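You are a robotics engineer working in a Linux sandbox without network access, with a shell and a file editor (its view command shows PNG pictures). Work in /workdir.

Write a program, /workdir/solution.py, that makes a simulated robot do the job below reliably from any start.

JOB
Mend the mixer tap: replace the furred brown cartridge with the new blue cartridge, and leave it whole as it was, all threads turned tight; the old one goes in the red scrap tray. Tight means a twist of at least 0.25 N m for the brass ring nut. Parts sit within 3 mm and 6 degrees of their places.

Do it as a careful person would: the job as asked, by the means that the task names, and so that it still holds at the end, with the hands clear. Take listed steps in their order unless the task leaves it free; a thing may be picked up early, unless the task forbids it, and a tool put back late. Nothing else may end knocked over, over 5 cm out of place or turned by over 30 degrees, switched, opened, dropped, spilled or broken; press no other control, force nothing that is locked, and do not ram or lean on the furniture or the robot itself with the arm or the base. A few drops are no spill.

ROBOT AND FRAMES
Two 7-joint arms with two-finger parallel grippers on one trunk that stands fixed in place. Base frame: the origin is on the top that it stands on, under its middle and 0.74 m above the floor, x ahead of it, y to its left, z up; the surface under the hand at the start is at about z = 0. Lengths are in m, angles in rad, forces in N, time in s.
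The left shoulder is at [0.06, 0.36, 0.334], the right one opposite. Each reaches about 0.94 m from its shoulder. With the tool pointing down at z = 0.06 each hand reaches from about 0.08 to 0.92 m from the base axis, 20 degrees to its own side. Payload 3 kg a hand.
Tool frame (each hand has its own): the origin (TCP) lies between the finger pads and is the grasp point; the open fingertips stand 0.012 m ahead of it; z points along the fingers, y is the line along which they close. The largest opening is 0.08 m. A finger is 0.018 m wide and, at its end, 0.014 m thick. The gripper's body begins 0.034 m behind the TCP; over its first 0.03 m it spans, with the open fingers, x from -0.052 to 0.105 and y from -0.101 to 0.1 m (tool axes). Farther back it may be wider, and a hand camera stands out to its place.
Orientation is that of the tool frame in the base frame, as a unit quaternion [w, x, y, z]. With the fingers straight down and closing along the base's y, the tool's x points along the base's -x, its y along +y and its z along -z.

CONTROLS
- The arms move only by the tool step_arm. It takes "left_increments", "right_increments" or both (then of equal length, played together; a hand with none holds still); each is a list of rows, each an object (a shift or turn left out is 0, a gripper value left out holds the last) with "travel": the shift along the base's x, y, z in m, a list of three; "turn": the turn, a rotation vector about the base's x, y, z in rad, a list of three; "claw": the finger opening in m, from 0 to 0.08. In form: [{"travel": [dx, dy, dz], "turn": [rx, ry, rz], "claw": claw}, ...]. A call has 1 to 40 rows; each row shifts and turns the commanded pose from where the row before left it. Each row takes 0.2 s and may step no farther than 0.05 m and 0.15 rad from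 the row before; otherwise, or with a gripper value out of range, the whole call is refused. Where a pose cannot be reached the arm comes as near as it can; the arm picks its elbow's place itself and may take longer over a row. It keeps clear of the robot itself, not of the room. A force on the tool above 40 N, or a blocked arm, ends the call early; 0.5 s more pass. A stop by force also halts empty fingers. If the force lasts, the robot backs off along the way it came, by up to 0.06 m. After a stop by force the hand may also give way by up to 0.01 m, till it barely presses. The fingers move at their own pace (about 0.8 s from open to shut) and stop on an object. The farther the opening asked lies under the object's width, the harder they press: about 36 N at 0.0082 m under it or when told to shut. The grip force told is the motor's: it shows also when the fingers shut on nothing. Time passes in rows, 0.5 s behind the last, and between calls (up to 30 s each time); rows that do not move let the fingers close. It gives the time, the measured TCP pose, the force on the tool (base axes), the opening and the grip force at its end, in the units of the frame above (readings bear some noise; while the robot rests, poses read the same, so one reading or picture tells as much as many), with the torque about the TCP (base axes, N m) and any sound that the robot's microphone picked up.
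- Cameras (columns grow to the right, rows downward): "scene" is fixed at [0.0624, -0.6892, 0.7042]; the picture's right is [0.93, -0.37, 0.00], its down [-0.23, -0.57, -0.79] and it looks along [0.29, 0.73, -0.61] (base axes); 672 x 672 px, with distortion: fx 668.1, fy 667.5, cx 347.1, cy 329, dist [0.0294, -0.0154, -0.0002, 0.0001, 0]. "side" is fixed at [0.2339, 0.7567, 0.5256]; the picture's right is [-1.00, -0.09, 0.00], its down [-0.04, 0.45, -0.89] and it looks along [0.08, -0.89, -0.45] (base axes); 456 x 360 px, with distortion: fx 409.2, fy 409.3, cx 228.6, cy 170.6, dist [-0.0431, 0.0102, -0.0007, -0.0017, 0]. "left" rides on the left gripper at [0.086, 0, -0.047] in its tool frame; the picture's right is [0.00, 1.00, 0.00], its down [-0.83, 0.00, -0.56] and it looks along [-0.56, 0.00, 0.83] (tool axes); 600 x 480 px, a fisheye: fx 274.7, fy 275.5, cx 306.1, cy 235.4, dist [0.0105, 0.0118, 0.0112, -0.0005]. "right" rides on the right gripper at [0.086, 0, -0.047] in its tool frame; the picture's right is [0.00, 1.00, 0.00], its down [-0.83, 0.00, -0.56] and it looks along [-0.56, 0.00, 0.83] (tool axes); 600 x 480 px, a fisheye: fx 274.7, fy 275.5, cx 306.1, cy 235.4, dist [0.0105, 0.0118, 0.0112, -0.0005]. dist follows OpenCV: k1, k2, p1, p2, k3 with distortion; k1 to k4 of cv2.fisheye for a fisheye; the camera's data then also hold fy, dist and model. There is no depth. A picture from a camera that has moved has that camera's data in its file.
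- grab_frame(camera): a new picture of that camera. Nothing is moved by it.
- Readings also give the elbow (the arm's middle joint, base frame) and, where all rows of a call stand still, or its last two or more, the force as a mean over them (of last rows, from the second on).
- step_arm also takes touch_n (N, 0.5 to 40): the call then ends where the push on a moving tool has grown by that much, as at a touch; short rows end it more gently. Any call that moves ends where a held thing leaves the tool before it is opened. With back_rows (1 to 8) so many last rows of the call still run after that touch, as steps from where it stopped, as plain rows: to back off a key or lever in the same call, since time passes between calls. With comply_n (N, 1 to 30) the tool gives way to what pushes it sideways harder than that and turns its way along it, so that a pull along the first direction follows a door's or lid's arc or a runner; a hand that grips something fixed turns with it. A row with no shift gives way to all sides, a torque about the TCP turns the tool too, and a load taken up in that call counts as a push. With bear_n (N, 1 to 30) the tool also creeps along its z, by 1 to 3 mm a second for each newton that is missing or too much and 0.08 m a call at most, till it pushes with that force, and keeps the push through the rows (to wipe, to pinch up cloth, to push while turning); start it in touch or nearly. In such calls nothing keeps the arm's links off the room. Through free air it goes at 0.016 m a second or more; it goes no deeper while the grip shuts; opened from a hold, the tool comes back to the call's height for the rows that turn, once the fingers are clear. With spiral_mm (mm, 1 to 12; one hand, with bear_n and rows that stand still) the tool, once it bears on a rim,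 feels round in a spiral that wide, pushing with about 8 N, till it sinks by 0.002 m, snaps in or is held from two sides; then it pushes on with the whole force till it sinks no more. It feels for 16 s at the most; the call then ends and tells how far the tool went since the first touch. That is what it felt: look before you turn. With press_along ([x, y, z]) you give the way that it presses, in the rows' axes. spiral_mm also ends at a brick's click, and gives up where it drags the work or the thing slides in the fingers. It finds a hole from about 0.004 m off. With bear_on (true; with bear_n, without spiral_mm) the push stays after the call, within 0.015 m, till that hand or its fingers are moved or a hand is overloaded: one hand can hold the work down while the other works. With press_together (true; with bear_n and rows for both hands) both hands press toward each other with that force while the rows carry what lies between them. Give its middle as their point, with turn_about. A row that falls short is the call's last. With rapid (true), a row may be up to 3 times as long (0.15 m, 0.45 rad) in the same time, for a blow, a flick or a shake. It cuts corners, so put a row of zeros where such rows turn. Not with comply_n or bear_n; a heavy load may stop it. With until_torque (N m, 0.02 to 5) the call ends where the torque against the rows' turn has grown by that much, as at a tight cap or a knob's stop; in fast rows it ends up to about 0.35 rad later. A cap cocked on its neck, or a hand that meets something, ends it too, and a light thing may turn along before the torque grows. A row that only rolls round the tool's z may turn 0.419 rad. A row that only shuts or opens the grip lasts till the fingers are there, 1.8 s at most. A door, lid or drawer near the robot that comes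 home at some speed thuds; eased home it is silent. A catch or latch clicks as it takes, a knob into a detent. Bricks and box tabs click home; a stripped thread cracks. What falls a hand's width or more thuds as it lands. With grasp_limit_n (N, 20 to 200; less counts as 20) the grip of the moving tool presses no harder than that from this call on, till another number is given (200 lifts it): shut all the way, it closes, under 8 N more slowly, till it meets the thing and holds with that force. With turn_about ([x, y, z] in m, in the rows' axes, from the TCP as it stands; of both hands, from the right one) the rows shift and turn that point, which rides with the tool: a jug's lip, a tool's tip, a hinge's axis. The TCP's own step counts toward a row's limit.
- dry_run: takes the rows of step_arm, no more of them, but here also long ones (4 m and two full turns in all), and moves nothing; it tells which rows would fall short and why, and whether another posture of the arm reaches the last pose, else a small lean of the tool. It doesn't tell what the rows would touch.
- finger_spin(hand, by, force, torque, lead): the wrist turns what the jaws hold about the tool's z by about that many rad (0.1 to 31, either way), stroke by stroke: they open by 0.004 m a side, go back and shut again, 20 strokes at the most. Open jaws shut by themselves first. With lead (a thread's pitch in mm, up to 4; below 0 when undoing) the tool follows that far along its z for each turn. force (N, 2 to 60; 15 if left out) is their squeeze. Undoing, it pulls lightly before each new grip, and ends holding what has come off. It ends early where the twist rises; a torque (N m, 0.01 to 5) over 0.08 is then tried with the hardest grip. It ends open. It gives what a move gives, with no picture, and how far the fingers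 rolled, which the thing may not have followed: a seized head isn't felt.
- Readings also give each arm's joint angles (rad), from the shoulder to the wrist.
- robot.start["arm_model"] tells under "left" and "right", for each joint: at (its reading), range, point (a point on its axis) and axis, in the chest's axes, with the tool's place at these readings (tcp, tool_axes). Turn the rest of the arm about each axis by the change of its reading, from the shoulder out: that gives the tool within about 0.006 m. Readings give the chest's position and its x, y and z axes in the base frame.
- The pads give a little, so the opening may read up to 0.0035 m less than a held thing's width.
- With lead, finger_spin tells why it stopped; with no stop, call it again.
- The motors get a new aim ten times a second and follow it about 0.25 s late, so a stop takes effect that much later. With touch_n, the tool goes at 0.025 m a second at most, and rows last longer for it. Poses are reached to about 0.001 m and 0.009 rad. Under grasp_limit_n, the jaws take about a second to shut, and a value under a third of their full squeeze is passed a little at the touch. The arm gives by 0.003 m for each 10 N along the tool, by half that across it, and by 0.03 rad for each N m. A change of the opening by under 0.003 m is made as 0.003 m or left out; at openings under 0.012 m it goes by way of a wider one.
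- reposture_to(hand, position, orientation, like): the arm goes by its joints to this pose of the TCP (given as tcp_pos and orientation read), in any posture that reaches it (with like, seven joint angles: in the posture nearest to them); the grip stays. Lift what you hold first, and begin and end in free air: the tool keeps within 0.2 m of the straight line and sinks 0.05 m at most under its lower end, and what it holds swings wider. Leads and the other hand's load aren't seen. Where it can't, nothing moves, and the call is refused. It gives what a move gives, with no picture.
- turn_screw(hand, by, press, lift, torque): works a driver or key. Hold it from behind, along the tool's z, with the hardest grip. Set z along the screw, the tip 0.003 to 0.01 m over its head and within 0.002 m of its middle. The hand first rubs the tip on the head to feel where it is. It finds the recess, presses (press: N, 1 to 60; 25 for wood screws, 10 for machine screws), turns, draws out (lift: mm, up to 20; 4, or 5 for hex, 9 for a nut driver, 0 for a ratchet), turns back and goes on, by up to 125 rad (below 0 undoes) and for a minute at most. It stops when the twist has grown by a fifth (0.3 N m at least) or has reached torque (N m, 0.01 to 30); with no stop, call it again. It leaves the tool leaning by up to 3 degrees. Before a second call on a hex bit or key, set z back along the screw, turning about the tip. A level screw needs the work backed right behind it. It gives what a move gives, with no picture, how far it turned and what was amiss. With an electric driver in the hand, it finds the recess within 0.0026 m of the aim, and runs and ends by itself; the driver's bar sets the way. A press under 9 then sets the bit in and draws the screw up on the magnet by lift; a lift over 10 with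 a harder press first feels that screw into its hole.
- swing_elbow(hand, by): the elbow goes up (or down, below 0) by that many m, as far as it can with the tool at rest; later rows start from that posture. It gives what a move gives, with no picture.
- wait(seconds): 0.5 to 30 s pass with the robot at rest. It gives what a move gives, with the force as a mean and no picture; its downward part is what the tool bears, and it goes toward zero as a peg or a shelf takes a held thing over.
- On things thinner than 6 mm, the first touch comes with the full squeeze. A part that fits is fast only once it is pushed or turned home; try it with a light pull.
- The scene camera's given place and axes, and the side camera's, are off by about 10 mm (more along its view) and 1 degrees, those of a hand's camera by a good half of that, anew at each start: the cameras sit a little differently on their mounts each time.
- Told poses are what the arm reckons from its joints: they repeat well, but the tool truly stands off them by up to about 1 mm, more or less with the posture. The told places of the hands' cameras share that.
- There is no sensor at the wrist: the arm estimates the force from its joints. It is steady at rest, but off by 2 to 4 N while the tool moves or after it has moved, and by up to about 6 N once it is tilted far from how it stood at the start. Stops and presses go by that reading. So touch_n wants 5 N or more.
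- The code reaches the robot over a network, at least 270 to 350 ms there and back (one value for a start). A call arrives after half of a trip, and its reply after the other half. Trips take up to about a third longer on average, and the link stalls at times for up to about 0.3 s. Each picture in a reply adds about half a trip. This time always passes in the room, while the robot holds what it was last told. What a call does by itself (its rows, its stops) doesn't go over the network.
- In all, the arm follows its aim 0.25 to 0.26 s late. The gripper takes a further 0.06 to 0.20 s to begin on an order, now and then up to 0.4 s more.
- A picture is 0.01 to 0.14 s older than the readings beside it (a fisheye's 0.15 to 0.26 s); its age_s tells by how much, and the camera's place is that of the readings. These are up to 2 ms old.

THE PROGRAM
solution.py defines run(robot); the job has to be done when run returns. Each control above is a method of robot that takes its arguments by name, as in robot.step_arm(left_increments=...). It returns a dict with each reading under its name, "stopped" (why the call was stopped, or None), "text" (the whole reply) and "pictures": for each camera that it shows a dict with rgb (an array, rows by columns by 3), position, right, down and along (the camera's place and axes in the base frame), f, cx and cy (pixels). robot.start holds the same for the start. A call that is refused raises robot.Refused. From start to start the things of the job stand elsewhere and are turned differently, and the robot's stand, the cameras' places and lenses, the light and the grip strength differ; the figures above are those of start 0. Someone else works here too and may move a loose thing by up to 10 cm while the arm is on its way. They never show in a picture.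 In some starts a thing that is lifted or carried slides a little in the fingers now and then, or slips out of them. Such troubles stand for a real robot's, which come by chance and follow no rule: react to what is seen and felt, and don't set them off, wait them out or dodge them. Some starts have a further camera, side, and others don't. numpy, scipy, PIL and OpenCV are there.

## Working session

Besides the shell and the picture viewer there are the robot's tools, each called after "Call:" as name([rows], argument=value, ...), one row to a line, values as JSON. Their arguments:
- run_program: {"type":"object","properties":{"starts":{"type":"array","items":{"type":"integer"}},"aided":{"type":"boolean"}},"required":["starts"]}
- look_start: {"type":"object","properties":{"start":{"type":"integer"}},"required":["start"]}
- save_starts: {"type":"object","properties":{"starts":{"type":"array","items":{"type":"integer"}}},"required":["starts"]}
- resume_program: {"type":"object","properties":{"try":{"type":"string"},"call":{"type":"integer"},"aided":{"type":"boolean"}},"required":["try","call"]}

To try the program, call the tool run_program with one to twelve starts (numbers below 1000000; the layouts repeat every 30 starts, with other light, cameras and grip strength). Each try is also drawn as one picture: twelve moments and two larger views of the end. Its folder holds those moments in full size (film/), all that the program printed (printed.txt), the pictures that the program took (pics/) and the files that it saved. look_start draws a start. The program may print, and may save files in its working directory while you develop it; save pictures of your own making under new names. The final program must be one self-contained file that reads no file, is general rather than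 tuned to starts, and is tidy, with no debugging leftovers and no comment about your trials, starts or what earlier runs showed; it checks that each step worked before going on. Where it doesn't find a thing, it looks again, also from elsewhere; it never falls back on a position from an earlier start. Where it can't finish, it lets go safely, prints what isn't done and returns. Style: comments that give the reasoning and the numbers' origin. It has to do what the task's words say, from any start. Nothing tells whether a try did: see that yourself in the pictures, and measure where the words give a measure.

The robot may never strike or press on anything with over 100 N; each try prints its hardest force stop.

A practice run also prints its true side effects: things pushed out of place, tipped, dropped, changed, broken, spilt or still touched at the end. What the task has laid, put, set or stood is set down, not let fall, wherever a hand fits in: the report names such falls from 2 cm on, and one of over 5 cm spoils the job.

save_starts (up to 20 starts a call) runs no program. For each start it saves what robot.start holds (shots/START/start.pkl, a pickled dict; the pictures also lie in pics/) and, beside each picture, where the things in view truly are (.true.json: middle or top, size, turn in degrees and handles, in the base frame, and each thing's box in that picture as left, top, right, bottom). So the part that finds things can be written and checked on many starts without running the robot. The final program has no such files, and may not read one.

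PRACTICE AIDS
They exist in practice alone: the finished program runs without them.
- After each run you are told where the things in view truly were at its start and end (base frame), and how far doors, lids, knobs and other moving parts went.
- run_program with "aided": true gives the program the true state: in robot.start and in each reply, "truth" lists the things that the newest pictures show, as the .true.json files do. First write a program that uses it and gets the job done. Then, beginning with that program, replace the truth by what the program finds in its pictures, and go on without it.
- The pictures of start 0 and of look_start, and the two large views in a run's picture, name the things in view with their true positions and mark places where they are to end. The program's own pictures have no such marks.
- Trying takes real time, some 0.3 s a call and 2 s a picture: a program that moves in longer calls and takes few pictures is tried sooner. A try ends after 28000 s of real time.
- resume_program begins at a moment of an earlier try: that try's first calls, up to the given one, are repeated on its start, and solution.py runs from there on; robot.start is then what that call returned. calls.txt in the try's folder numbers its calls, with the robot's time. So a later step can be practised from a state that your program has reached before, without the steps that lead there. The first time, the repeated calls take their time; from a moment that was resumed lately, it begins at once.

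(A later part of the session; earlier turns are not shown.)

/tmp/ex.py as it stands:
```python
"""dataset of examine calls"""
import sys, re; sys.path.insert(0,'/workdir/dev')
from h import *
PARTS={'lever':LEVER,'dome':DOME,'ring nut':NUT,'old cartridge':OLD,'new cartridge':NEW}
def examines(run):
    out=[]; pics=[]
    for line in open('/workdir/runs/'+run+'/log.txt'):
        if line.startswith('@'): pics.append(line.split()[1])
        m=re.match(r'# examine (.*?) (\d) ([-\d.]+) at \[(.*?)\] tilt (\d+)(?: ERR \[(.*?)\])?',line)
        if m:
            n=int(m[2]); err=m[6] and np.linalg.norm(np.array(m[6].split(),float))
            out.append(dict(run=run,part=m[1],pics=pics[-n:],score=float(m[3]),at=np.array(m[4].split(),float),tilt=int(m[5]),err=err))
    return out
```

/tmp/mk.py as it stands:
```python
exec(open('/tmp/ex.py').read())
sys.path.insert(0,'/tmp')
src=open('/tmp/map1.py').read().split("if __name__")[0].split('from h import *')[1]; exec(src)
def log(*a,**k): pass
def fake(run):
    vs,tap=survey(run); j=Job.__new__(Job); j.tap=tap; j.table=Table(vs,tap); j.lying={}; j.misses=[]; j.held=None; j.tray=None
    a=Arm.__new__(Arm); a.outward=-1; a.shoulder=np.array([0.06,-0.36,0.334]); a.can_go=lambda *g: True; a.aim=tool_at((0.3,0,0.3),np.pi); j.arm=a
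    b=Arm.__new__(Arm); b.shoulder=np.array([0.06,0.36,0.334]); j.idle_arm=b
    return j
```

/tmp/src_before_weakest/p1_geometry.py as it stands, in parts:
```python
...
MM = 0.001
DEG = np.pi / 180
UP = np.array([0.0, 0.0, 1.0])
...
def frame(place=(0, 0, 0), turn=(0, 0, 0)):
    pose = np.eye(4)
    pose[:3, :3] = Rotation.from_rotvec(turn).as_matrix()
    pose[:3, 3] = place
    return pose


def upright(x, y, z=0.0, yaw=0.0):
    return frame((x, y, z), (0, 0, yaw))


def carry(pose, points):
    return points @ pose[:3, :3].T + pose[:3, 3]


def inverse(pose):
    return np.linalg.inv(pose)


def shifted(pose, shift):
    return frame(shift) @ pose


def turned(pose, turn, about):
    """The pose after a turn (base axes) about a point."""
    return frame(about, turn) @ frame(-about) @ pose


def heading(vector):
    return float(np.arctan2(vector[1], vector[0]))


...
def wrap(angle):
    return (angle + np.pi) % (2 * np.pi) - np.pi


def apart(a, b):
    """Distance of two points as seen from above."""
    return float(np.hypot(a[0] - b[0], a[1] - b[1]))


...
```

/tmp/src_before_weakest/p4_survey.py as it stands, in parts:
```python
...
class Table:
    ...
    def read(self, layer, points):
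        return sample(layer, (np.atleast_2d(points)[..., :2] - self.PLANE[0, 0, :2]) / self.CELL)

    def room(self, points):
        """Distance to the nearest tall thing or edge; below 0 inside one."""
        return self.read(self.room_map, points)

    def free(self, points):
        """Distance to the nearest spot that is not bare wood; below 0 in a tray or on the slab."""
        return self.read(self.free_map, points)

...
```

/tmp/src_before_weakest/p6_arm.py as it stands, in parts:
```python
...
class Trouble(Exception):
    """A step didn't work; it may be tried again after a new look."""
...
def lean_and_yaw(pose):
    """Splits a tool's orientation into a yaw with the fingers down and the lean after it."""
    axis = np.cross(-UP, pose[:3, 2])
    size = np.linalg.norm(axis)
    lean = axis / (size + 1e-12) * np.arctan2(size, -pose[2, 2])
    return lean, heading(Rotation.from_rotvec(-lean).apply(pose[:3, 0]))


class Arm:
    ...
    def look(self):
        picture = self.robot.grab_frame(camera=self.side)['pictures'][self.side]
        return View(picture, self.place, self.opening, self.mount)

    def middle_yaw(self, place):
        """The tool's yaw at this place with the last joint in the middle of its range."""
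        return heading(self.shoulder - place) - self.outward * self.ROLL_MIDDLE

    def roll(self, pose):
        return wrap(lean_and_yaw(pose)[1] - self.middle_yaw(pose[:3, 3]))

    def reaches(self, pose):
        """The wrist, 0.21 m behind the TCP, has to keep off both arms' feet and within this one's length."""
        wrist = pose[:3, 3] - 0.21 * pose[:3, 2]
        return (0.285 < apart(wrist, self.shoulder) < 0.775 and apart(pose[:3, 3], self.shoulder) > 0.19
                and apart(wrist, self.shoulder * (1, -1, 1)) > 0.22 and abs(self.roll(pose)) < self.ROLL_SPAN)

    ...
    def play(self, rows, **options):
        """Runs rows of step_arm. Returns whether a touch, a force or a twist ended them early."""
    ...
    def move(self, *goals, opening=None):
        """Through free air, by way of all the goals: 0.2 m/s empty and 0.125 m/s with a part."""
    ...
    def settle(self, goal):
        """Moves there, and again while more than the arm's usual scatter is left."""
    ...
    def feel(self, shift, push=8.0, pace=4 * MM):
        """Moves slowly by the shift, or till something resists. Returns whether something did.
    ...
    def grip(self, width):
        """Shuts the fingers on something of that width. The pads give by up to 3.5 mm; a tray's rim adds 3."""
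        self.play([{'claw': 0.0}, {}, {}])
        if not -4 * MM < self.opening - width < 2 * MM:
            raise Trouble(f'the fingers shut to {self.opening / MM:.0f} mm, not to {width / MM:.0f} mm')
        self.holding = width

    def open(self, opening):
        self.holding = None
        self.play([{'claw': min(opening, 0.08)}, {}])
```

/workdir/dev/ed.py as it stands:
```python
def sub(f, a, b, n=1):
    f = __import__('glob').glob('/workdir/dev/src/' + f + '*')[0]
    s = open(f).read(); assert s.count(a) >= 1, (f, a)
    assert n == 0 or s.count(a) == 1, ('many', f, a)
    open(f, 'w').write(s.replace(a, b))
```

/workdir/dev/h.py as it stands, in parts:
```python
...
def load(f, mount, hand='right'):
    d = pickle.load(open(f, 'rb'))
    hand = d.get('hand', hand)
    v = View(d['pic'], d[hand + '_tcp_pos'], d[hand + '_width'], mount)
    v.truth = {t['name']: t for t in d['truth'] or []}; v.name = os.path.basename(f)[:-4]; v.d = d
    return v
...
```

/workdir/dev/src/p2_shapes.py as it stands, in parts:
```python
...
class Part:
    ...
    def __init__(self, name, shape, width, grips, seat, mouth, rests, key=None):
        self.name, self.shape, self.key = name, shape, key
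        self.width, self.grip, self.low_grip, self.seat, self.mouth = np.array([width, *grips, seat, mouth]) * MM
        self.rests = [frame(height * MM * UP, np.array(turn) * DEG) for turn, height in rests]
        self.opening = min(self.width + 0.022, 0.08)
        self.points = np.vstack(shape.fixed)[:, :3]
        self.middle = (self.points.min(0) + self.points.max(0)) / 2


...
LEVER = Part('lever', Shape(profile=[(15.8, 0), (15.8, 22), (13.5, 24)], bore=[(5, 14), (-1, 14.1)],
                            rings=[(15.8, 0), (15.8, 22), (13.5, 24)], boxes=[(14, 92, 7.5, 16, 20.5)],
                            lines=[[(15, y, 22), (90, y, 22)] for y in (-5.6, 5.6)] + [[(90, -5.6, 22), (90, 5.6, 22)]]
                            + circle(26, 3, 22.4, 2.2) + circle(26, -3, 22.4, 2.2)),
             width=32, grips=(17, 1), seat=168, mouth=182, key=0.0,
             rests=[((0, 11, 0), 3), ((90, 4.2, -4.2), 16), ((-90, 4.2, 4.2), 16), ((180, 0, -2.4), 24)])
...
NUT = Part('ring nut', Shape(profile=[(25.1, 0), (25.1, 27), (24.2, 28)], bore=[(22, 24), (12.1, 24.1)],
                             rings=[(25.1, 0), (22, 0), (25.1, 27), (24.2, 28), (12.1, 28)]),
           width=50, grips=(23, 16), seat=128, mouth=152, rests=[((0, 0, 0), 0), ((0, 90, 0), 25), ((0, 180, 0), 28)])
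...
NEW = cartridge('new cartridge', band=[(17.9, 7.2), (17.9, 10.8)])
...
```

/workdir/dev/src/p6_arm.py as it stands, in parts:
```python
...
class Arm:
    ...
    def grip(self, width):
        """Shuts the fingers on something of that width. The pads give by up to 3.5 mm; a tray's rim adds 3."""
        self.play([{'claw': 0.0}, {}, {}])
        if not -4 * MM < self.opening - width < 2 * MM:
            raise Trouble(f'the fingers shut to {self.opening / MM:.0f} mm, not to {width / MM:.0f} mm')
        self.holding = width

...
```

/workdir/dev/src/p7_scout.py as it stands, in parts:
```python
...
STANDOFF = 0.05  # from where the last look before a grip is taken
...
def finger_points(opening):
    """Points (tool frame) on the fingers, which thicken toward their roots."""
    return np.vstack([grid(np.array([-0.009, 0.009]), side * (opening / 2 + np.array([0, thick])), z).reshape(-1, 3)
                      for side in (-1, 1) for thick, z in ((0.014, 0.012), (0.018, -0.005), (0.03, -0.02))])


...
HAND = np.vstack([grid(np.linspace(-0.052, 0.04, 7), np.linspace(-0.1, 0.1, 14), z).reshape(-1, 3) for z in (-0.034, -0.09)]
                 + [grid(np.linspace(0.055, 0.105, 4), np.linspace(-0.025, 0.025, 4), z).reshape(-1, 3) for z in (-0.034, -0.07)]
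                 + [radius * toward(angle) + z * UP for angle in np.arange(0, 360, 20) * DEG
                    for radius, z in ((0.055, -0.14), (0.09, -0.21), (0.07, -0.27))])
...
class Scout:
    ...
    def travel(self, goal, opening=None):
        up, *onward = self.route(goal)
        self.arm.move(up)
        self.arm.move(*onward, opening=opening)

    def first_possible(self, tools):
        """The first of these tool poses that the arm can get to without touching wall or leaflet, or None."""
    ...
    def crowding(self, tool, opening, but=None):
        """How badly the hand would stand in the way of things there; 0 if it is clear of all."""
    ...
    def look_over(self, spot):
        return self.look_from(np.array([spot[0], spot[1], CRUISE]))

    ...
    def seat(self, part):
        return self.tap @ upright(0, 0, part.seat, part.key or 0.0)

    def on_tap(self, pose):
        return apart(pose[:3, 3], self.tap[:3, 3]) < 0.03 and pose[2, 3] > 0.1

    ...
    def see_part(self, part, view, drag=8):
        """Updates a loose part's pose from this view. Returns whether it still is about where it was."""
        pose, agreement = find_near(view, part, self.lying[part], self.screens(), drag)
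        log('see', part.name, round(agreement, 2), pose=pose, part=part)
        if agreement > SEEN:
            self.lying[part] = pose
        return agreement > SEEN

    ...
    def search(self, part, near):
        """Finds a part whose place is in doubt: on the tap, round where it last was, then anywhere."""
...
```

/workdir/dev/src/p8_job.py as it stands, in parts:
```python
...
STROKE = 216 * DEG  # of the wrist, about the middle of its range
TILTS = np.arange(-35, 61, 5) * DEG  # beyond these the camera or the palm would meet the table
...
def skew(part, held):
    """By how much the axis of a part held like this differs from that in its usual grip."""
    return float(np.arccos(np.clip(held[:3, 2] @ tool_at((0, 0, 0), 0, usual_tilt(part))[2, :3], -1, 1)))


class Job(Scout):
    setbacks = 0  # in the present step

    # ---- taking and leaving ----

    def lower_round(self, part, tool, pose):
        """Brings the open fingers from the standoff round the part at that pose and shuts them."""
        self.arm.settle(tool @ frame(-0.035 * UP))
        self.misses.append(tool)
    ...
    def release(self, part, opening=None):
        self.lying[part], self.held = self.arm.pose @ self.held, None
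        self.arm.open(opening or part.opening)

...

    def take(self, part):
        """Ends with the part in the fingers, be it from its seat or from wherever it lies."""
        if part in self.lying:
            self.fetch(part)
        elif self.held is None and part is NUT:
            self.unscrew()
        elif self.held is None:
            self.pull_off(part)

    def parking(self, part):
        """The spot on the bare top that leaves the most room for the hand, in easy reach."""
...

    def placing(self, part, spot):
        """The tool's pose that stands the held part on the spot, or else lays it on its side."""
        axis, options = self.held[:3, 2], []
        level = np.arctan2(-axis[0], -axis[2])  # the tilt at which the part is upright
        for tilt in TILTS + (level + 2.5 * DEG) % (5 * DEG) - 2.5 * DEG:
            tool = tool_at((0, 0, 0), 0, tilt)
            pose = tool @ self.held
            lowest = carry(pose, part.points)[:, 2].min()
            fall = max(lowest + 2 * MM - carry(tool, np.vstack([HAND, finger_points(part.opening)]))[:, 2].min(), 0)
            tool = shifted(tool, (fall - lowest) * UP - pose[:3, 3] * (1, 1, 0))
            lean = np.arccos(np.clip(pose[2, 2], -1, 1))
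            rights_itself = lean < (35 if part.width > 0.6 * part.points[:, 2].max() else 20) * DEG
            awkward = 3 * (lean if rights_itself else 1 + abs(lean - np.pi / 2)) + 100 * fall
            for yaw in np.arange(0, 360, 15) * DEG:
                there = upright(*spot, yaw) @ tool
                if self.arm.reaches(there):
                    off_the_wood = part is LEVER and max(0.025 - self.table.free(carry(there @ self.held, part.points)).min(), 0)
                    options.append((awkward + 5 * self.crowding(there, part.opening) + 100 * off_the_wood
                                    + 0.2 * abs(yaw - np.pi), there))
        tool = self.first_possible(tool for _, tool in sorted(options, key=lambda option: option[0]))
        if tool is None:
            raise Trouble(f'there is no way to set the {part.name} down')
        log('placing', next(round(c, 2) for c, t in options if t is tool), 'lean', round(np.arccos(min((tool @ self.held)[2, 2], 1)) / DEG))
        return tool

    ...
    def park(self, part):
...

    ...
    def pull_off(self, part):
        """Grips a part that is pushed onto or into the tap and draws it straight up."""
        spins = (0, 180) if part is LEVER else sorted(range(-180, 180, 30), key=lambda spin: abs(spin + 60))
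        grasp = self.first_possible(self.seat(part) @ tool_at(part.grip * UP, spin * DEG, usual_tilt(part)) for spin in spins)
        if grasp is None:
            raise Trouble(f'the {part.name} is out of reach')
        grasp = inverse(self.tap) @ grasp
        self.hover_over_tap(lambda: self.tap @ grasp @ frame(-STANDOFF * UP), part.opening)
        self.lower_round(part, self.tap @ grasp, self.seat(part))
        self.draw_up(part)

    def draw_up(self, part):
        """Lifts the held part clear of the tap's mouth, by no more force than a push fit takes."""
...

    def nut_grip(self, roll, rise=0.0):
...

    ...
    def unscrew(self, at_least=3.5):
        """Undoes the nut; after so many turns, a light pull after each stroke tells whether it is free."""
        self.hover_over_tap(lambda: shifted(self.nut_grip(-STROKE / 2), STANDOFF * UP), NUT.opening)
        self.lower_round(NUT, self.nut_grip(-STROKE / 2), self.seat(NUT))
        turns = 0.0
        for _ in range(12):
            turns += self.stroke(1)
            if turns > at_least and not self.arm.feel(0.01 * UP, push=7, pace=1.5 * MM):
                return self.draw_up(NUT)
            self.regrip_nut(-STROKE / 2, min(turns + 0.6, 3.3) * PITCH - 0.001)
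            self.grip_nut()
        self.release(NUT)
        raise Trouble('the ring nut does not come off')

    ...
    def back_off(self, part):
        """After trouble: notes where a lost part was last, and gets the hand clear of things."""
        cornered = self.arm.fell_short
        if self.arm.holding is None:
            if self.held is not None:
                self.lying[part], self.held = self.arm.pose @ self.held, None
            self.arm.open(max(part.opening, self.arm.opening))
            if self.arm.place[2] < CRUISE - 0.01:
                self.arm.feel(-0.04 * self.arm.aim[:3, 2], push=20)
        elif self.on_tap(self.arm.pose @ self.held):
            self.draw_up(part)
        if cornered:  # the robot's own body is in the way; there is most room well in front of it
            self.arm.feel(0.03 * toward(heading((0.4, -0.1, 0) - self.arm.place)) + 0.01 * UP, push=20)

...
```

View /tmp/a.png

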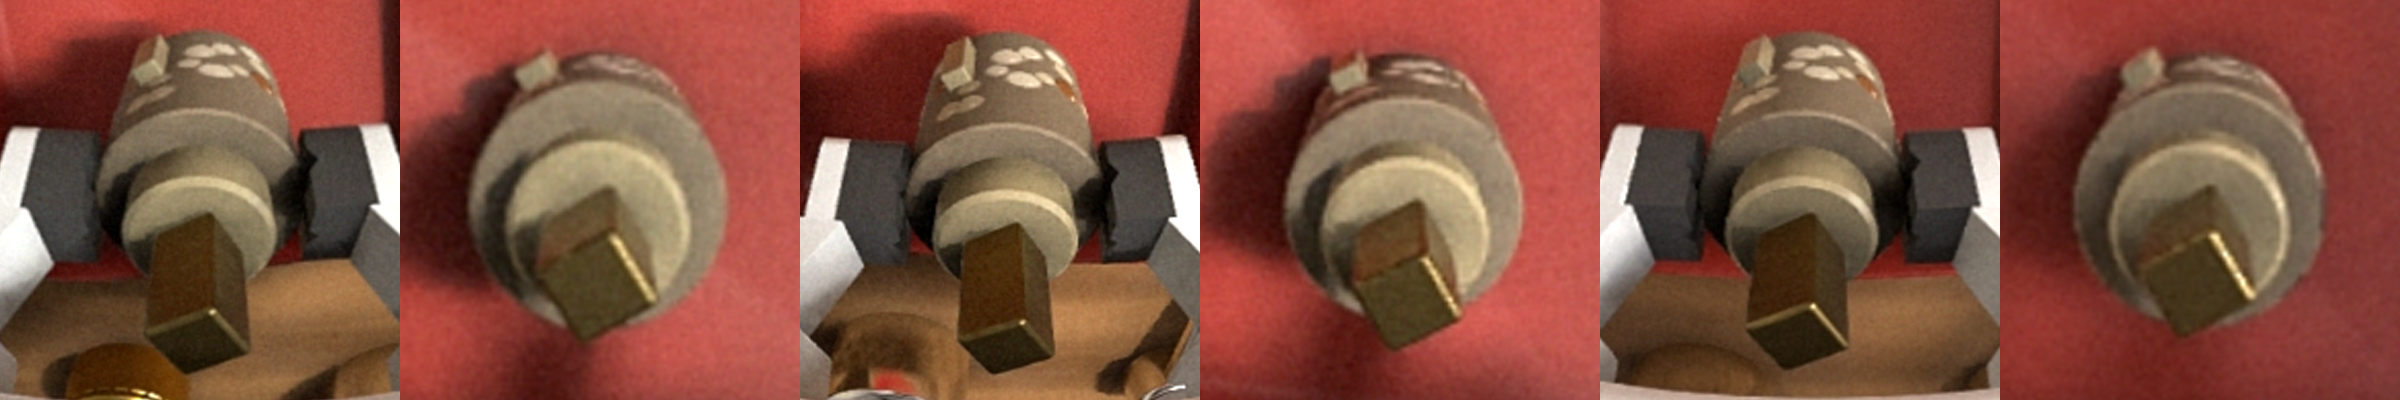

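```bash
cd /workdir/dev; python - <<'EOF'
from ed import sub
s=open('src/p8_job.py').read()
a=s.index('class Job(Scout):'); b=s.index('    def take(self, part):')
s=s[:a]+'''def opening_for(width):
    return min(width + 0.022, 0.08)


def grasps(part, pose):
    """Tool poses whose fingers close on the part and keep off the rest of it, each with the width there."""
    standing, on_side = pose[2, 2] > 0.7, abs(pose[2, 2]) < 0.7
    both_ways = np.array([0, np.pi])
    if on_side:
        yaws = heading(pose[:3, 2]) + both_ways
    elif part is LEVER:  # upside down, it has to be turned about the length of its arm
        yaws = heading(pose[:3, 0]) + both_ways + (0 if standing else np.pi / 2)
    else:
        yaws = heading(pose[:3, 0]) + np.arange(0, 360, 10) * DEG
    # A fallen lever is taken by its very foot, and with the tips alone so that the foot can come down first.
    holds = [(carry(pose, (part.grip if standing else part.low_grip) * UP), yaws, part.width,
              7 if part is LEVER and not standing else 0)]
    if part is LEVER:  # where its hub is hemmed in, it can be moved by its arm, which is 15 x 6 mm
        holds += [(carry(pose, np.array([x, 0, 0.019])) + 2 * MM * UP, heading(pose[:3, 0]) + both_ways,
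                   0.006 if on_side else 0.015, 0) for x in (0.04, 0.06, 0.08)]
    points = carry(pose, part.points)
    for place, yaws, width, least in holds:
        for tool in (tool_at(place, yaw, tilt) for yaw in yaws for tilt in TILTS):
            for back in np.arange(least, 9) * MM:  # ever shallower, till palm and fingertips are clear
                shallow = tool @ frame(-back * UP)
                x, y, z = carry(inverse(shallow), points).T
                fouled = part is LEVER and ((abs(y) > width / 2 + 4 * MM) & (abs(x) < 0.0105) & (z < 0.0135)).any()
                tips = carry(shallow, finger_points(0))[:, 2].min()
                if not fouled and z.min() > -0.031 and tips > points[:, 2].min() + 2 * MM:
                    yield shallow, width
                    break


def stances(part, held):
    """Tool poses that put a part held like this on a level top at the origin, each with how awkward that is.

    Best is upright, next on its side; and the lower its middle, the less it falls or topples.
    """
    level = np.arctan2(-held[0, 2], -held[2, 2])  # the tilt at which the part is upright
    hand = np.vstack([HAND, finger_points(opening_for(part.width))])
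    for tilt in TILTS + (level + 2.5 * DEG) % (5 * DEG) - 2.5 * DEG:
        tool = tool_at((0, 0, 0), 0, tilt)
        pose = tool @ held
        lowest = min(carry(pose, part.points)[:, 2].min(), carry(tool, hand)[:, 2].min() - 2 * MM)
        lean = np.arccos(np.clip(pose[2, 2], -1, 1))
        rights_itself = lean < (35 if part.width > 0.6 * part.points[:, 2].max() else 20) * DEG
        awkward = 3 * (lean if rights_itself else 2 + abs(lean - np.pi / 2)) + 100 * (carry(pose, part.middle)[2] - lowest)
        yield shifted(tool, -pose[:3, 3] * (1, 1, 0) - lowest * UP), awkward


class Job(Scout):
    setbacks = 0  # in the present step

    # ---- taking and leaving ----

    def lower_round(self, part, tool, pose, width):
        """Brings the open fingers from the standoff round the part at that pose and shuts them."""
        self.arm.settle(tool @ frame(-0.035 * UP))
        self.misses.append(tool)
        if self.arm.feel(0.035 * tool[:3, 2], push=10):
            raise Trouble(f'the fingers met something at the {part.name}')
        self.arm.grip(width)
        self.misses.pop()
        self.held = inverse(tool) @ pose

    def release(self, part, opening=None):
        self.lying[part], self.held = self.arm.pose @ self.held, None
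        self.arm.open(opening or opening_for(part.width))

    def best_grasp(self, part):
        """The grip that is nearest to the usual one, or best for standing the part up, and leaves the hand room."""
        pose, options = self.lying[part], []
        for tool, width in grasps(part, pose):
            if not self.arm.reaches(tool):
                continue
            held = inverse(tool) @ pose
            cost = 5 * self.crowding(tool, opening_for(width), but=part) + 8 * (width != part.width)
            cost += 3 * skew(part, held) if pose[2, 2] > 0.7 else min(awkward for _, awkward in stances(part, held))
            # What was in the way before is passed best with the fingers closing another way.
            cost += sum(4 * (miss[:3, 1] @ tool[:3, 1]) ** 4 + 2 * np.allclose(miss, tool, atol=0.15)
                        for miss in self.misses if apart(miss[:3, 3], tool[:3, 3]) < 0.015)
            if part in (NEW, LEVER) and pose[2, 2] > 0.7:  # the camera should see the lug or arm
                cost += 0.5 * abs(lean_and_yaw(inverse(held))[1]) + 7 * (not self.arm.reaches(self.seat(part) @ inverse(held)))
            else:
                cost += 0.2 * abs(wrap(lean_and_yaw(tool)[1] - np.pi))
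            options.append((cost, tool, width))
        options.sort(key=lambda option: option[0])
        best = self.first_possible(tool for _, tool, _ in options)
        if best is None:
            raise Trouble(f'the {part.name} is out of reach')
        log('grasp', next((round(c, 2), w) for c, t, w in options if t is best), 'skew', round(skew(part, inverse(best) @ pose) / DEG))
        return next((tool, width) for _, tool, width in options if tool is best)

    def pick_up(self, part):
        """Grips a loose part. A last look from close by shows whether it has been moved meanwhile."""
        before = self.lying[part]
        tool, width = self.best_grasp(part)
        self.travel(tool @ frame(-STANDOFF * UP), opening_for(width))
        if not self.see_part(part, self.arm.look()):
            raise Trouble(f'the {part.name} is no longer where it was')
        pose, middle = self.lying[part], carry(before, part.middle)
        yaw = heading((pose[:3, :3] @ before[:3, :3].T)[:, 0])
        self.lower_round(part, shifted(turned(tool, yaw * UP, middle), carry(pose, part.middle) - middle), pose, width)
        del self.lying[part]
        if self.on_tap(pose):
            self.draw_up(part)
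        else:
            self.arm.move(self.arm.aim @ frame(-STANDOFF * UP))  # back along the way that is known to be free

    def fetch(self, part):
        """Ends with a loose part in its usual grip. A fallen one is stood up a quarter turn at a time."""
        for turns in range(6):
            middle = carry(self.lying[part], part.middle)
            if self.setbacks or turns or not self.see_part(part, self.look_over(middle)):
                self.search(part, middle)
            pose = self.lying[part]
            if part is NUT and self.on_tap(pose) and pose[2, 3] < NUT.seat + 0.008:
                del self.lying[NUT]
                return self.unscrew(at_least=0)
            self.pick_up(part)
            if skew(part, self.held) < 35 * DEG and pose[2, 2] > 0.7 and self.arm.holding == part.width:
                return
            self.park(part)
        raise Trouble(f'the {part.name} does not stand up')

'''+s[b:]
a=s.index('    def placing(self'); b=s.index('        tool = self.first_possible(tool for _, tool in sorted(options')
s=s[:a]+'''    def placing(self, part, spot):
        """The tool's pose that stands the held part on the spot, or else lays it on its side."""
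        options = []
        for stance, awkward in stances(part, self.held):
            for tool in filter(self.arm.reaches, (upright(*spot, yaw) @ stance for yaw in np.arange(0, 360, 15) * DEG)):
                pose = tool @ self.held
                cost = awkward + 5 * self.crowding(tool, opening_for(part.width))
                if part is LEVER:  # all of its arm has to be over bare wood
                    cost += 100 * max(0.025 - self.table.free(carry(pose, part.points)).min(), 0)
                if pose[2, 2] < 0.7:  # the next grip has the camera toward its head, and the wrist has to reach that
                    cost += 2 * max(abs(wrap(heading(pose[:3, 2]) - self.arm.middle_yaw(spot))) - np.pi / 2, 0)
                options.append((cost + 0.2 * abs(wrap(lean_and_yaw(tool)[1] - np.pi)), tool))
'''+s[b:]
s=s.replace("self.lower_round(part, self.tap @ grasp, self.seat(part))","self.lower_round(part, self.tap @ grasp, self.seat(part), part.width)")
s=s.replace("self.lower_round(NUT, self.nut_grip(-STROKE / 2), self.seat(NUT))","self.lower_round(NUT, self.nut_grip(-STROKE / 2), self.seat(NUT), NUT.width)")
s=s.replace("            self.arm.open(max(part.opening, self.arm.opening))\n","")
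s=s.replace("part.opening","opening_for(part.width)").replace("NUT.opening","opening_for(NUT.width)")
open('src/p8_job.py','w').write(s)
sub('p2',"        self.opening = min(self.width + 0.022, 0.08)\n","")
sub('p6','''        self.play([{'claw': 0.0}, {}, {}])
        if not -4 * MM < self.opening - width < 2 * MM:
            raise Trouble(f'the fingers shut to {self.opening / MM:.0f} mm, not to {width / MM:.0f} mm')
''','''        before = self.opening
        self.play([{'claw': 0.0}, {}, {}])
        found = self.opening
        if not -4 * MM < found - width < 2 * MM:
            self.open(before)
            raise Trouble(f'the fingers shut to {found / MM:.0f} mm, not to {width / MM:.0f} mm')
''')
EOF
grep -n "opening" src/p8_job.py | head -30
cat > /tmp/g1.py <<'EOF'
exec(open('/tmp/mk.py').read())
import h, time
h.log=lambda *a,**k: print('   ',*a)
rows=pickle.load(open('/tmp/sc.pkl','rb')); J={}
for r in rows:
    ok=r['ferr'] is not None and r['ferr'][0]<0.006 and r['ferr'][1]<20
    if not ok or (r['tilt']<20 and r['run']!='025_start47'): continue
    if r['run'] not in J: J[r['run']]=fake(r['run'])
    j=J[r['run']]; part=PARTS[r['part']]; j.lying={part:r['pose']}; print(r['run'],r['part'],r['at'],r['tilt']); t0=time.time()
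    try:
        tool,w=j.best_grasp(part); t1=time.time(); j.held=inverse(tool)@r['pose']; j.lying={}
        there=j.placing(part,j.parking(part)); p=there@j.held
        print('     tilt pick %.0f place %.0f lowest %.1f'%(np.arcsin(tool[2,0])/DEG,np.arcsin(there[2,0])/DEG,carry(p,part.points)[:,2].min()/MM),'t %.1f %.1f'%(t1-t0,time.time()-t1))
    except Trouble as e: print('    ',e)
EOF
python /tmp/g1.py | paste - - - - | cut -c1-200
```

```text
20:def opening_for(width):
59:    hand = np.vstack([HAND, finger_points(opening_for(part.width))])
85:    def release(self, part, opening=None):
87:        self.arm.open(opening or opening_for(part.width))
96:            cost = 5 * self.crowding(tool, opening_for(width), but=part) + 8 * (width != part.width)
117:        self.travel(tool @ frame(-STANDOFF * UP), opening_for(width))
179:                cost = awkward + 5 * self.crowding(tool, opening_for(part.width))
224:            self.arm.open(opening_for(part.width))
231:    def hover_over_tap(self, plan, opening=None):
234:            self.travel(plan(), opening)
247:        self.hover_over_tap(lambda: self.tap @ grasp @ frame(-STANDOFF * UP), opening_for(part.width))
282:        self.hover_over_tap(lambda: shifted(self.nut_grip(-STROKE / 2), STANDOFF * UP), opening_for(NUT.width))
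025_start48 lever [ 0.342 -0.017  0.043] 92	    grasp (np.float64(18.65), np.float64(0.032)) skew 77	    placing 3.82 lean 33	     tilt pick -15 place 43 lowest 2.3 t 0.2 0.1
025_start35 lever [ 0.353 -0.118  0.01 ] 178	    grasp (np.float64(9.19), np.float64(0.032)) skew 165	    placing 10.26 lean 135	     tilt pick -15 place 30 lowest 0.0 t 0.2 0.1
025_start35 lever [ 0.47  -0.206  0.011] 179	    grasp (np.float64(9.02), np.float64(0.032)) skew 166	    placing 10.38 lean 137	     tilt pick -15 place 29 lowest 0.0 t 0.2 0.1
025_start35 lever [ 0.487 -0.121  0.011] 178	    grasp (np.float64(8.24), np.float64(0.032)) skew 152	    placing 9.74 lean 123	     tilt pick -30 place 28 lowest 0.0 t 0.2 0.1
025_start35 lever [ 0.48  -0.124  0.011] 87	    grasp (np.float64(3.23), np.float64(0.032)) skew 62	    placing 3.57 lean 29	     tilt pick -25 place 33 lowest 2.6 t 0.2 0.1
025_start35 dome [0.437 0.01  0.021] 180	    grasp (np.float64(18.75), np.float64(0.056)) skew 155	    placing 10.71 lean 99	     tilt pick -25 place 55 lowest 0.0 t 1.1 0.1
025_start35 dome [ 0.498 -0.348  0.021] 180	    grasp (np.float64(9.21), np.float64(0.056)) skew 155	    placing 10.78 lean 100	     tilt pick -25 place 55 lowest 0.0 t 1.1 0.1
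025_start35 dome [ 0.462 -0.287  0.028] 89	    grasp (np.float64(5.35), np.float64(0.056)) skew 69	    placing 8.29 lean 34	     tilt pick 20 place -36 lowest -0.0 t 0.0 0.1
025_start35 dome [ 0.464 -0.319  0.028] 88	    grasp (np.float64(3.89), np.float64(0.056)) skew 68	    placing 4.73 lean 22	     tilt pick -20 place 47 lowest -0.0 t 0.1 0.1
025_start35 old cartridge [0.404 0.037 0.017] 91	     the old cartridge is out of reach	025_start44 dome [ 0.366 -0.015  0.029] 92	    grasp (np.float64(10.22), np.float64(0.056)) skew 169
    placing 10.74 lean 118	     tilt pick -10 place 51 lowest 0.0 t 1.1 0.1	025_start44 dome [ 0.376 -0.009  0.022] 180	    grasp (np.float64(10.02), np.float64(0.056)) skew 165
    placing 10.55 lean 115	     tilt pick -15 place 50 lowest 0.0 t 1.1 0.1	025_start44 dome [ 0.41  -0.237  0.022] 179	    grasp (np.float64(9.26), np.float64(0.056)) skew 130
    placing 9.65 lean 99	     tilt pick 50 place -30 lowest 0.0 t 1.0 0.1	025_start44 dome [ 0.453 -0.267  0.028] 90	    grasp (np.float64(4.73), np.float64(0.056)) skew 60
    placing 5.09 lean 29	     tilt pick 30 place -30 lowest -0.0 t 0.0 0.1	025_start47 new cartridge [0.297 0.125 0.04 ] 0	    grasp (np.float64(0.02), np.float64(0.034)) skew 0
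    placing 3.45 lean 1	     tilt pick 0 place -0 lowest -0.0 t 0.3 0.1	025_start47 lever [ 0.319 -0.265  0.008] 11	    grasp (np.float64(8.11), 0.015) skew 2
    placing 1.35 lean 6	     tilt pick -10 place -6 lowest 0.0 t 0.1 0.1	025_start49 lever [ 0.34  -0.126  0.011] 179	    grasp (np.float64(9.07), np.float64(0.032)) skew 164
    placing 9.85 lean 124	     tilt pick -15 place 41 lowest 0.0 t 0.2 0.1	025_start49 lever [ 0.499 -0.206  0.011] 178	    grasp (np.float64(8.38), np.float64(0.032)) skew 151
    placing 9.21 lean 102	     tilt pick -30 place 49 lowest 0.0 t 0.2 0.1	025_start49 lever [ 0.491 -0.196  0.012] 88	    grasp (np.float64(3.48), np.float64(0.032)) skew 63
    placing 3.47 lean 27	     tilt pick -25 place 37 lowest 3.4 t 0.2 0.1	025_start49 lever [ 0.473 -0.182  0.011] 87	    grasp (np.float64(3.64), np.float64(0.032)) skew 62
    placing 3.37 lean 25	     tilt pick -25 place 38 lowest 4.0 t 0.2 0.1		
```

```bash
cd /workdir/dev; python - <<'EOF'
from ed import sub
sub('p8','''        rights_itself = lean < (35 if part.width > 0.6 * part.points[:, 2].max() else 20) * DEG
        awkward = 3 * (lean if rights_itself else 2 + abs(lean - np.pi / 2)) + 100 * (carry(pose, part.middle)[2] - lowest)
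        yield shifted(tool, -pose[:3, 3] * (1, 1, 0) - lowest * UP), awkward
''','''        rights_itself = lean < (35 if part.width > 0.6 * part.points[:, 2].max() else 20) * DEG
        awkward = 3 * lean if rights_itself else 6 + 3 * abs(lean - np.pi / 2) + 4 * (lean > 115 * DEG)
        yield (shifted(tool, -pose[:3, 3] * (1, 1, 0) - lowest * UP),
               awkward + 100 * (carry(pose, part.middle)[2] - lowest))
''')
sub('p8','''    Best is upright, next on its side; and the lower its middle, the less it falls or topples.
''','''    Best is a lean from which it rights itself (squat parts tip at about 45 degrees, a cartridge
    at 30), next one from which it rolls on its side. The lower its middle, the less it falls.
''')
EOF
python /tmp/g1.py | tr -d '\n' | sed 's/025_/\n025_/g; s/np.float64//g' | cut -c1-170
```

```text
025_start48 lever [ 0.342 -0.017  0.043] 92    grasp ((18.65), (0.032)) skew 77    placing 3.82 lean 33     tilt pick -15 place 43 lowest 2.3 t 0.2 0.1
025_start35 lever [ 0.353 -0.118  0.01 ] 178    grasp ((9.19), (0.032)) skew 165    placing 14.26 lean 135     tilt pick -15 place 30 lowest 0.0 t 0.2 0.1
025_start35 lever [ 0.47  -0.206  0.011] 179    grasp ((9.02), (0.032)) skew 166    placing 14.38 lean 137     tilt pick -15 place 29 lowest 0.0 t 0.2 0.1
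025_start35 lever [ 0.487 -0.121  0.011] 178    grasp ((8.24), (0.032)) skew 152    placing 10.73 lean 113     tilt pick -30 place 38 lowest 0.0 t 0.2 0.1
025_start35 lever [ 0.48  -0.124  0.011] 87    grasp ((3.23), (0.032)) skew 62    placing 3.57 lean 29     tilt pick -25 place 33 lowest 2.6 t 0.2 0.1
025_start35 dome [0.437 0.01  0.021] 180    grasp ((18.75), (0.056)) skew 155    placing 10.71 lean 99     tilt pick -25 place 55 lowest 0.0 t 1.1 0.1
025_start35 dome [ 0.498 -0.348  0.021] 180    grasp ((9.21), (0.056)) skew 155    placing 10.78 lean 100     tilt pick -25 place 55 lowest 0.0 t 1.0 0.1
025_start35 dome [ 0.462 -0.287  0.028] 89    grasp ((5.35), (0.056)) skew 69    placing 8.29 lean 34     tilt pick 20 place -36 lowest -0.0 t 0.0 0.1
025_start35 dome [ 0.464 -0.319  0.028] 88    grasp ((3.89), (0.056)) skew 68    placing 4.73 lean 22     tilt pick -20 place 47 lowest -0.0 t 0.1 0.1
025_start35 old cartridge [0.404 0.037 0.017] 91     the old cartridge is out of reach
025_start44 dome [ 0.366 -0.015  0.029] 92    grasp ((10.22), (0.056)) skew 169    placing 11.1 lean 113     tilt pick -10 place 56 lowest 0.0 t 1.0 0.1
025_start44 dome [ 0.376 -0.009  0.022] 180    grasp ((10.02), (0.056)) skew 165    placing 10.55 lean 115     tilt pick -15 place 50 lowest 0.0 t 1.0 0.1
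025_start44 dome [ 0.41  -0.237  0.022] 179    grasp ((9.26), (0.056)) skew 130    placing 9.65 lean 99     tilt pick 50 place -30 lowest 0.0 t 1.0 0.1
025_start44 dome [ 0.453 -0.267  0.028] 90    grasp ((4.73), (0.056)) skew 60    placing 5.09 lean 29     tilt pick 30 place -30 lowest -0.0 t 0.0 0.1
025_start47 new cartridge [0.297 0.125 0.04 ] 0    grasp ((0.02), (0.034)) skew 0    placing 3.45 lean 1     tilt pick 0 place -0 lowest -0.0 t 0.3 0.1
025_start47 lever [ 0.319 -0.265  0.008] 11    grasp ((8.11), 0.015) skew 2    placing 1.35 lean 6     tilt pick -10 place -6 lowest 0.0 t 0.1 0.1
025_start49 lever [ 0.34  -0.126  0.011] 179    grasp ((9.07), (0.032)) skew 164    placing 9.89 lean 114     tilt pick -15 place 51 lowest 0.0 t 0.2 0.1
025_start49 lever [ 0.499 -0.206  0.011] 178    grasp ((8.38), (0.032)) skew 151    placing 9.21 lean 102     tilt pick -30 place 49 lowest 0.0 t 0.2 0.1
025_start49 lever [ 0.491 -0.196  0.012] 88    grasp ((3.48), (0.032)) skew 63    placing 3.47 lean 27     tilt pick -25 place 37 lowest 3.4 t 0.2 0.1
025_start49 lever [ 0.473 -0.182  0.011] 87    grasp ((3.64), (0.032)) skew 62    placing 3.37 lean 25     tilt pick -25 place 38 lowest 4.0 t 0.2 0.1
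```

```bash
cd /workdir/dev; python - <<'EOF'
from ed import sub
sub('p8','''    hand = np.vstack([HAND, finger_points(opening_for(part.width))])
''','')
sub('p8','''        lowest = min(carry(pose, part.points)[:, 2].min(), carry(tool, hand)[:, 2].min() - 2 * MM)
''','''        lowest = min(carry(where, points)[:, 2].min() - gap for where, points, gap in (
            (pose, part.points, 0), (tool, finger_points(0), 2 * MM), (tool, HAND, 4 * MM)))
''')
EOF
cat > /tmp/g2.py <<'EOF'
exec(open('/tmp/mk.py').read())
rows=pickle.load(open('/tmp/sc.pkl','rb'))
r=[r for r in rows if r['run']=='025_start35' and apart(r['at'],(0.47,-0.206))<0.003][0]
j=fake(r['run']); part=LEVER; pose=r['pose']; j.lying={part:pose}
for tool,w in grasps(part,pose):
    if w!=part.width: continue
    held=inverse(tool)@pose; st,a=min(stances(part,held),key=lambda s:s[1])
    print(round(lean_and_yaw(tool)[1]/DEG), round(np.arcsin(tool[2,0])/DEG), j.arm.reaches(tool), round(j.crowding(tool,0.054,part),2), round(a,2), round(np.arcsin(st[2,0])/DEG), round(np.arccos((st@held)[2,2])/DEG), tool[:3,3], j.arm.roll(tool)/DEG)
EOF
python /tmp/g2.py;python /tmp/g1.py | tr -d '\n' | sed 's/025_/\n025_/g; s/np.float64//g' | cut -c1-170 | grep lever
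```

```text
160 -35 True 9.64 8.03 49 97 [ 0.4526 -0.24    0.0282] -82.18426826177156
160 -30 True 6.74 8.35 49 102 [ 0.4531 -0.2402  0.0286] -82.14086566455305
160 -25 True 3.81 8.6 54 102 [ 0.4536 -0.2404  0.0289] -82.09531180437092
160 -20 True 0.86 8.76 54 107 [ 0.4541 -0.2406  0.0291] -82.04796612571093
160 -15 True 0 8.95 54 112 [ 0.4547 -0.2408  0.0293] -81.99919987262126
160 -10 True 0 9.48 59 112 [ 0.4552 -0.241   0.0294] -81.94939293690518
160 -5 True 0 13.5 54 122 [ 0.4558 -0.2412  0.0295] -81.89893070914597
160 0 True 0 13.75 54 127 [ 0.4564 -0.2414  0.0295] -81.84820096379575
160 5 True 0 13.99 54 132 [ 0.4569 -0.2416  0.0295] -81.79759080683364
160 10 True 0 14.18 59 132 [ 0.4575 -0.2418  0.0294] -81.74748371146642
160 15 True 0 14.07 -31 133 [ 0.4581 -0.242   0.0293] -81.69825666410625
160 20 True 0 13.84 -31 128 [ 0.4586 -0.2422  0.0291] -81.65027743951867
160 25 True 0.52 13.59 -31 123 [ 0.4591 -0.2424  0.0289] -81.6039020207007
160 30 True 1.4 9.99 -36 113 [ 0.4596 -0.2426  0.0286] -81.55947217580149
160 35 True 2.22 9.05 -31 113 [ 0.4601 -0.2428  0.0282] -81.51731320132703
160 40 True 2.95 8.86 -31 108 [ 0.4606 -0.243   0.0279] -81.47773183804148
160 45 True 3.61 8.69 -31 103 [ 0.461  -0.2431  0.0275] -81.44101436344388
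160 50 True 4.17 8.45 -26 103 [ 0.4614 -0.2433  0.027 ] -81.40742486250615
160 55 True 4.86 8.14 -26 98 [ 0.4617 -0.2434  0.0265] -81.37720367652992
160 60 True 6.92 7.81 -26 93 [ 0.462  -0.2435  0.026 ] -81.35056602853189
-20 -35 True 4.65 7.95 51 93 [ 0.4601 -0.2428  0.0282] 98.48268679867297
-20 -30 True 1.4 8.14 51 98 [ 0.4596 -0.2426  0.0286] 98.44052782419851
-20 -25 True 0.52 8.45 51 103 [ 0.4591 -0.2424  0.0289] 98.3960979792993
-20 -20 True 0 8.76 51 108 [ 0.4586 -0.2422  0.0291] 98.34972256048133
-20 -15 True 0 9.0 56 108 [ 0.4581 -0.242   0.0293] 98.30174333589373
-20 -10 True 0 9.17 56 113 [ 0.4575 -0.2418  0.0294] 98.25251628853358
-20 -5 True 0 9.71 61 113 [ 0.4569 -0.2416  0.0295] 98.20240919316636
-20 0 True 0 13.59 56 123 [ 0.4564 -0.2414  0.0295] 98.1517990362042
-20 5 True 0 13.84 56 128 [ 0.4558 -0.2412  0.0295] 98.10106929085403
-20 10 True 0 14.07 56 133 [ 0.4552 -0.241   0.0294] 98.05060706309482
-20 15 True 0 14.22 -29 137 [ 0.4547 -0.2408  0.0293] 98.00080012737868
-20 20 True 0 13.99 -29 132 [ 0.4541 -0.2406  0.0291] 97.95203387428907
-20 25 True 0 13.75 -29 127 [ 0.4536 -0.2404  0.0289] 97.90468819562908
-20 30 True 0 13.5 -29 122 [ 0.4531 -0.2402  0.0286] 97.85913433544695
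-20 35 True 0.52 9.62 -34 112 [ 0.4526 -0.24    0.0282] 97.81573173822844
-20 40 True 2.25 8.95 -29 112 [ 0.4521 -0.2399  0.0279] 97.7748249277904
-20 45 True 3.98 8.66 -29 107 [ 0.4517 -0.2397  0.0275] 97.73674045219651
-20 50 True 5.69 8.35 -29 102 [ 0.4513 -0.2396  0.027 ] 97.7017839311931
-20 55 True 7.37 8.15 -29 97 [ 0.451  -0.2394  0.0265] 97.67023724315608
-20 60 True 9.01 7.99 -29 92 [ 0.4507 -0.2393  0.026 ] 97.64235588828944
025_start48 lever [ 0.342 -0.017  0.043] 92    grasp ((18.65), (0.032)) skew 77    placing 3.82 lean 33     tilt pick -15 place 43 lowest 2.3 t 0.3 0.1
025_start35 lever [ 0.353 -0.118  0.01 ] 178    grasp ((9.27), (0.032)) skew 165    placing 14.26 lean 135     tilt pick -15 place 30 lowest 0.0 t 0.2 0.1
025_start35 lever [ 0.47  -0.206  0.011] 179    grasp ((9.02), (0.032)) skew 166    placing 14.38 lean 137     tilt pick -15 place 29 lowest 0.0 t 0.3 0.1
025_start35 lever [ 0.487 -0.121  0.011] 178    grasp ((8.44), (0.032)) skew 152    placing 10.73 lean 113     tilt pick -30 place 38 lowest 0.0 t 0.3 0.1
025_start35 lever [ 0.48  -0.124  0.011] 87    grasp ((3.29), (0.032)) skew 62    placing 3.57 lean 29     tilt pick -25 place 33 lowest 2.6 t 0.3 0.1
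025_start47 lever [ 0.319 -0.265  0.008] 11    grasp ((8.11), 0.015) skew 2    placing 1.35 lean 6     tilt pick -10 place -6 lowest 0.0 t 0.1 0.1
025_start49 lever [ 0.34  -0.126  0.011] 179    grasp ((9.27), (0.032)) skew 164    placing 9.89 lean 114     tilt pick -15 place 51 lowest 0.0 t 0.2 0.1
025_start49 lever [ 0.499 -0.206  0.011] 178    grasp ((8.55), (0.032)) skew 151    placing 9.21 lean 102     tilt pick -30 place 49 lowest 0.0 t 0.3 0.1
025_start49 lever [ 0.491 -0.196  0.012] 88    grasp ((3.66), (0.032)) skew 63    placing 3.47 lean 27     tilt pick -25 place 37 lowest 3.4 t 0.3 0.1
025_start49 lever [ 0.473 -0.182  0.011] 87    grasp ((3.73), (0.032)) skew 62    placing 3.37 lean 25     tilt pick -25 place 38 lowest 4.0 t 0.3 0.1
```

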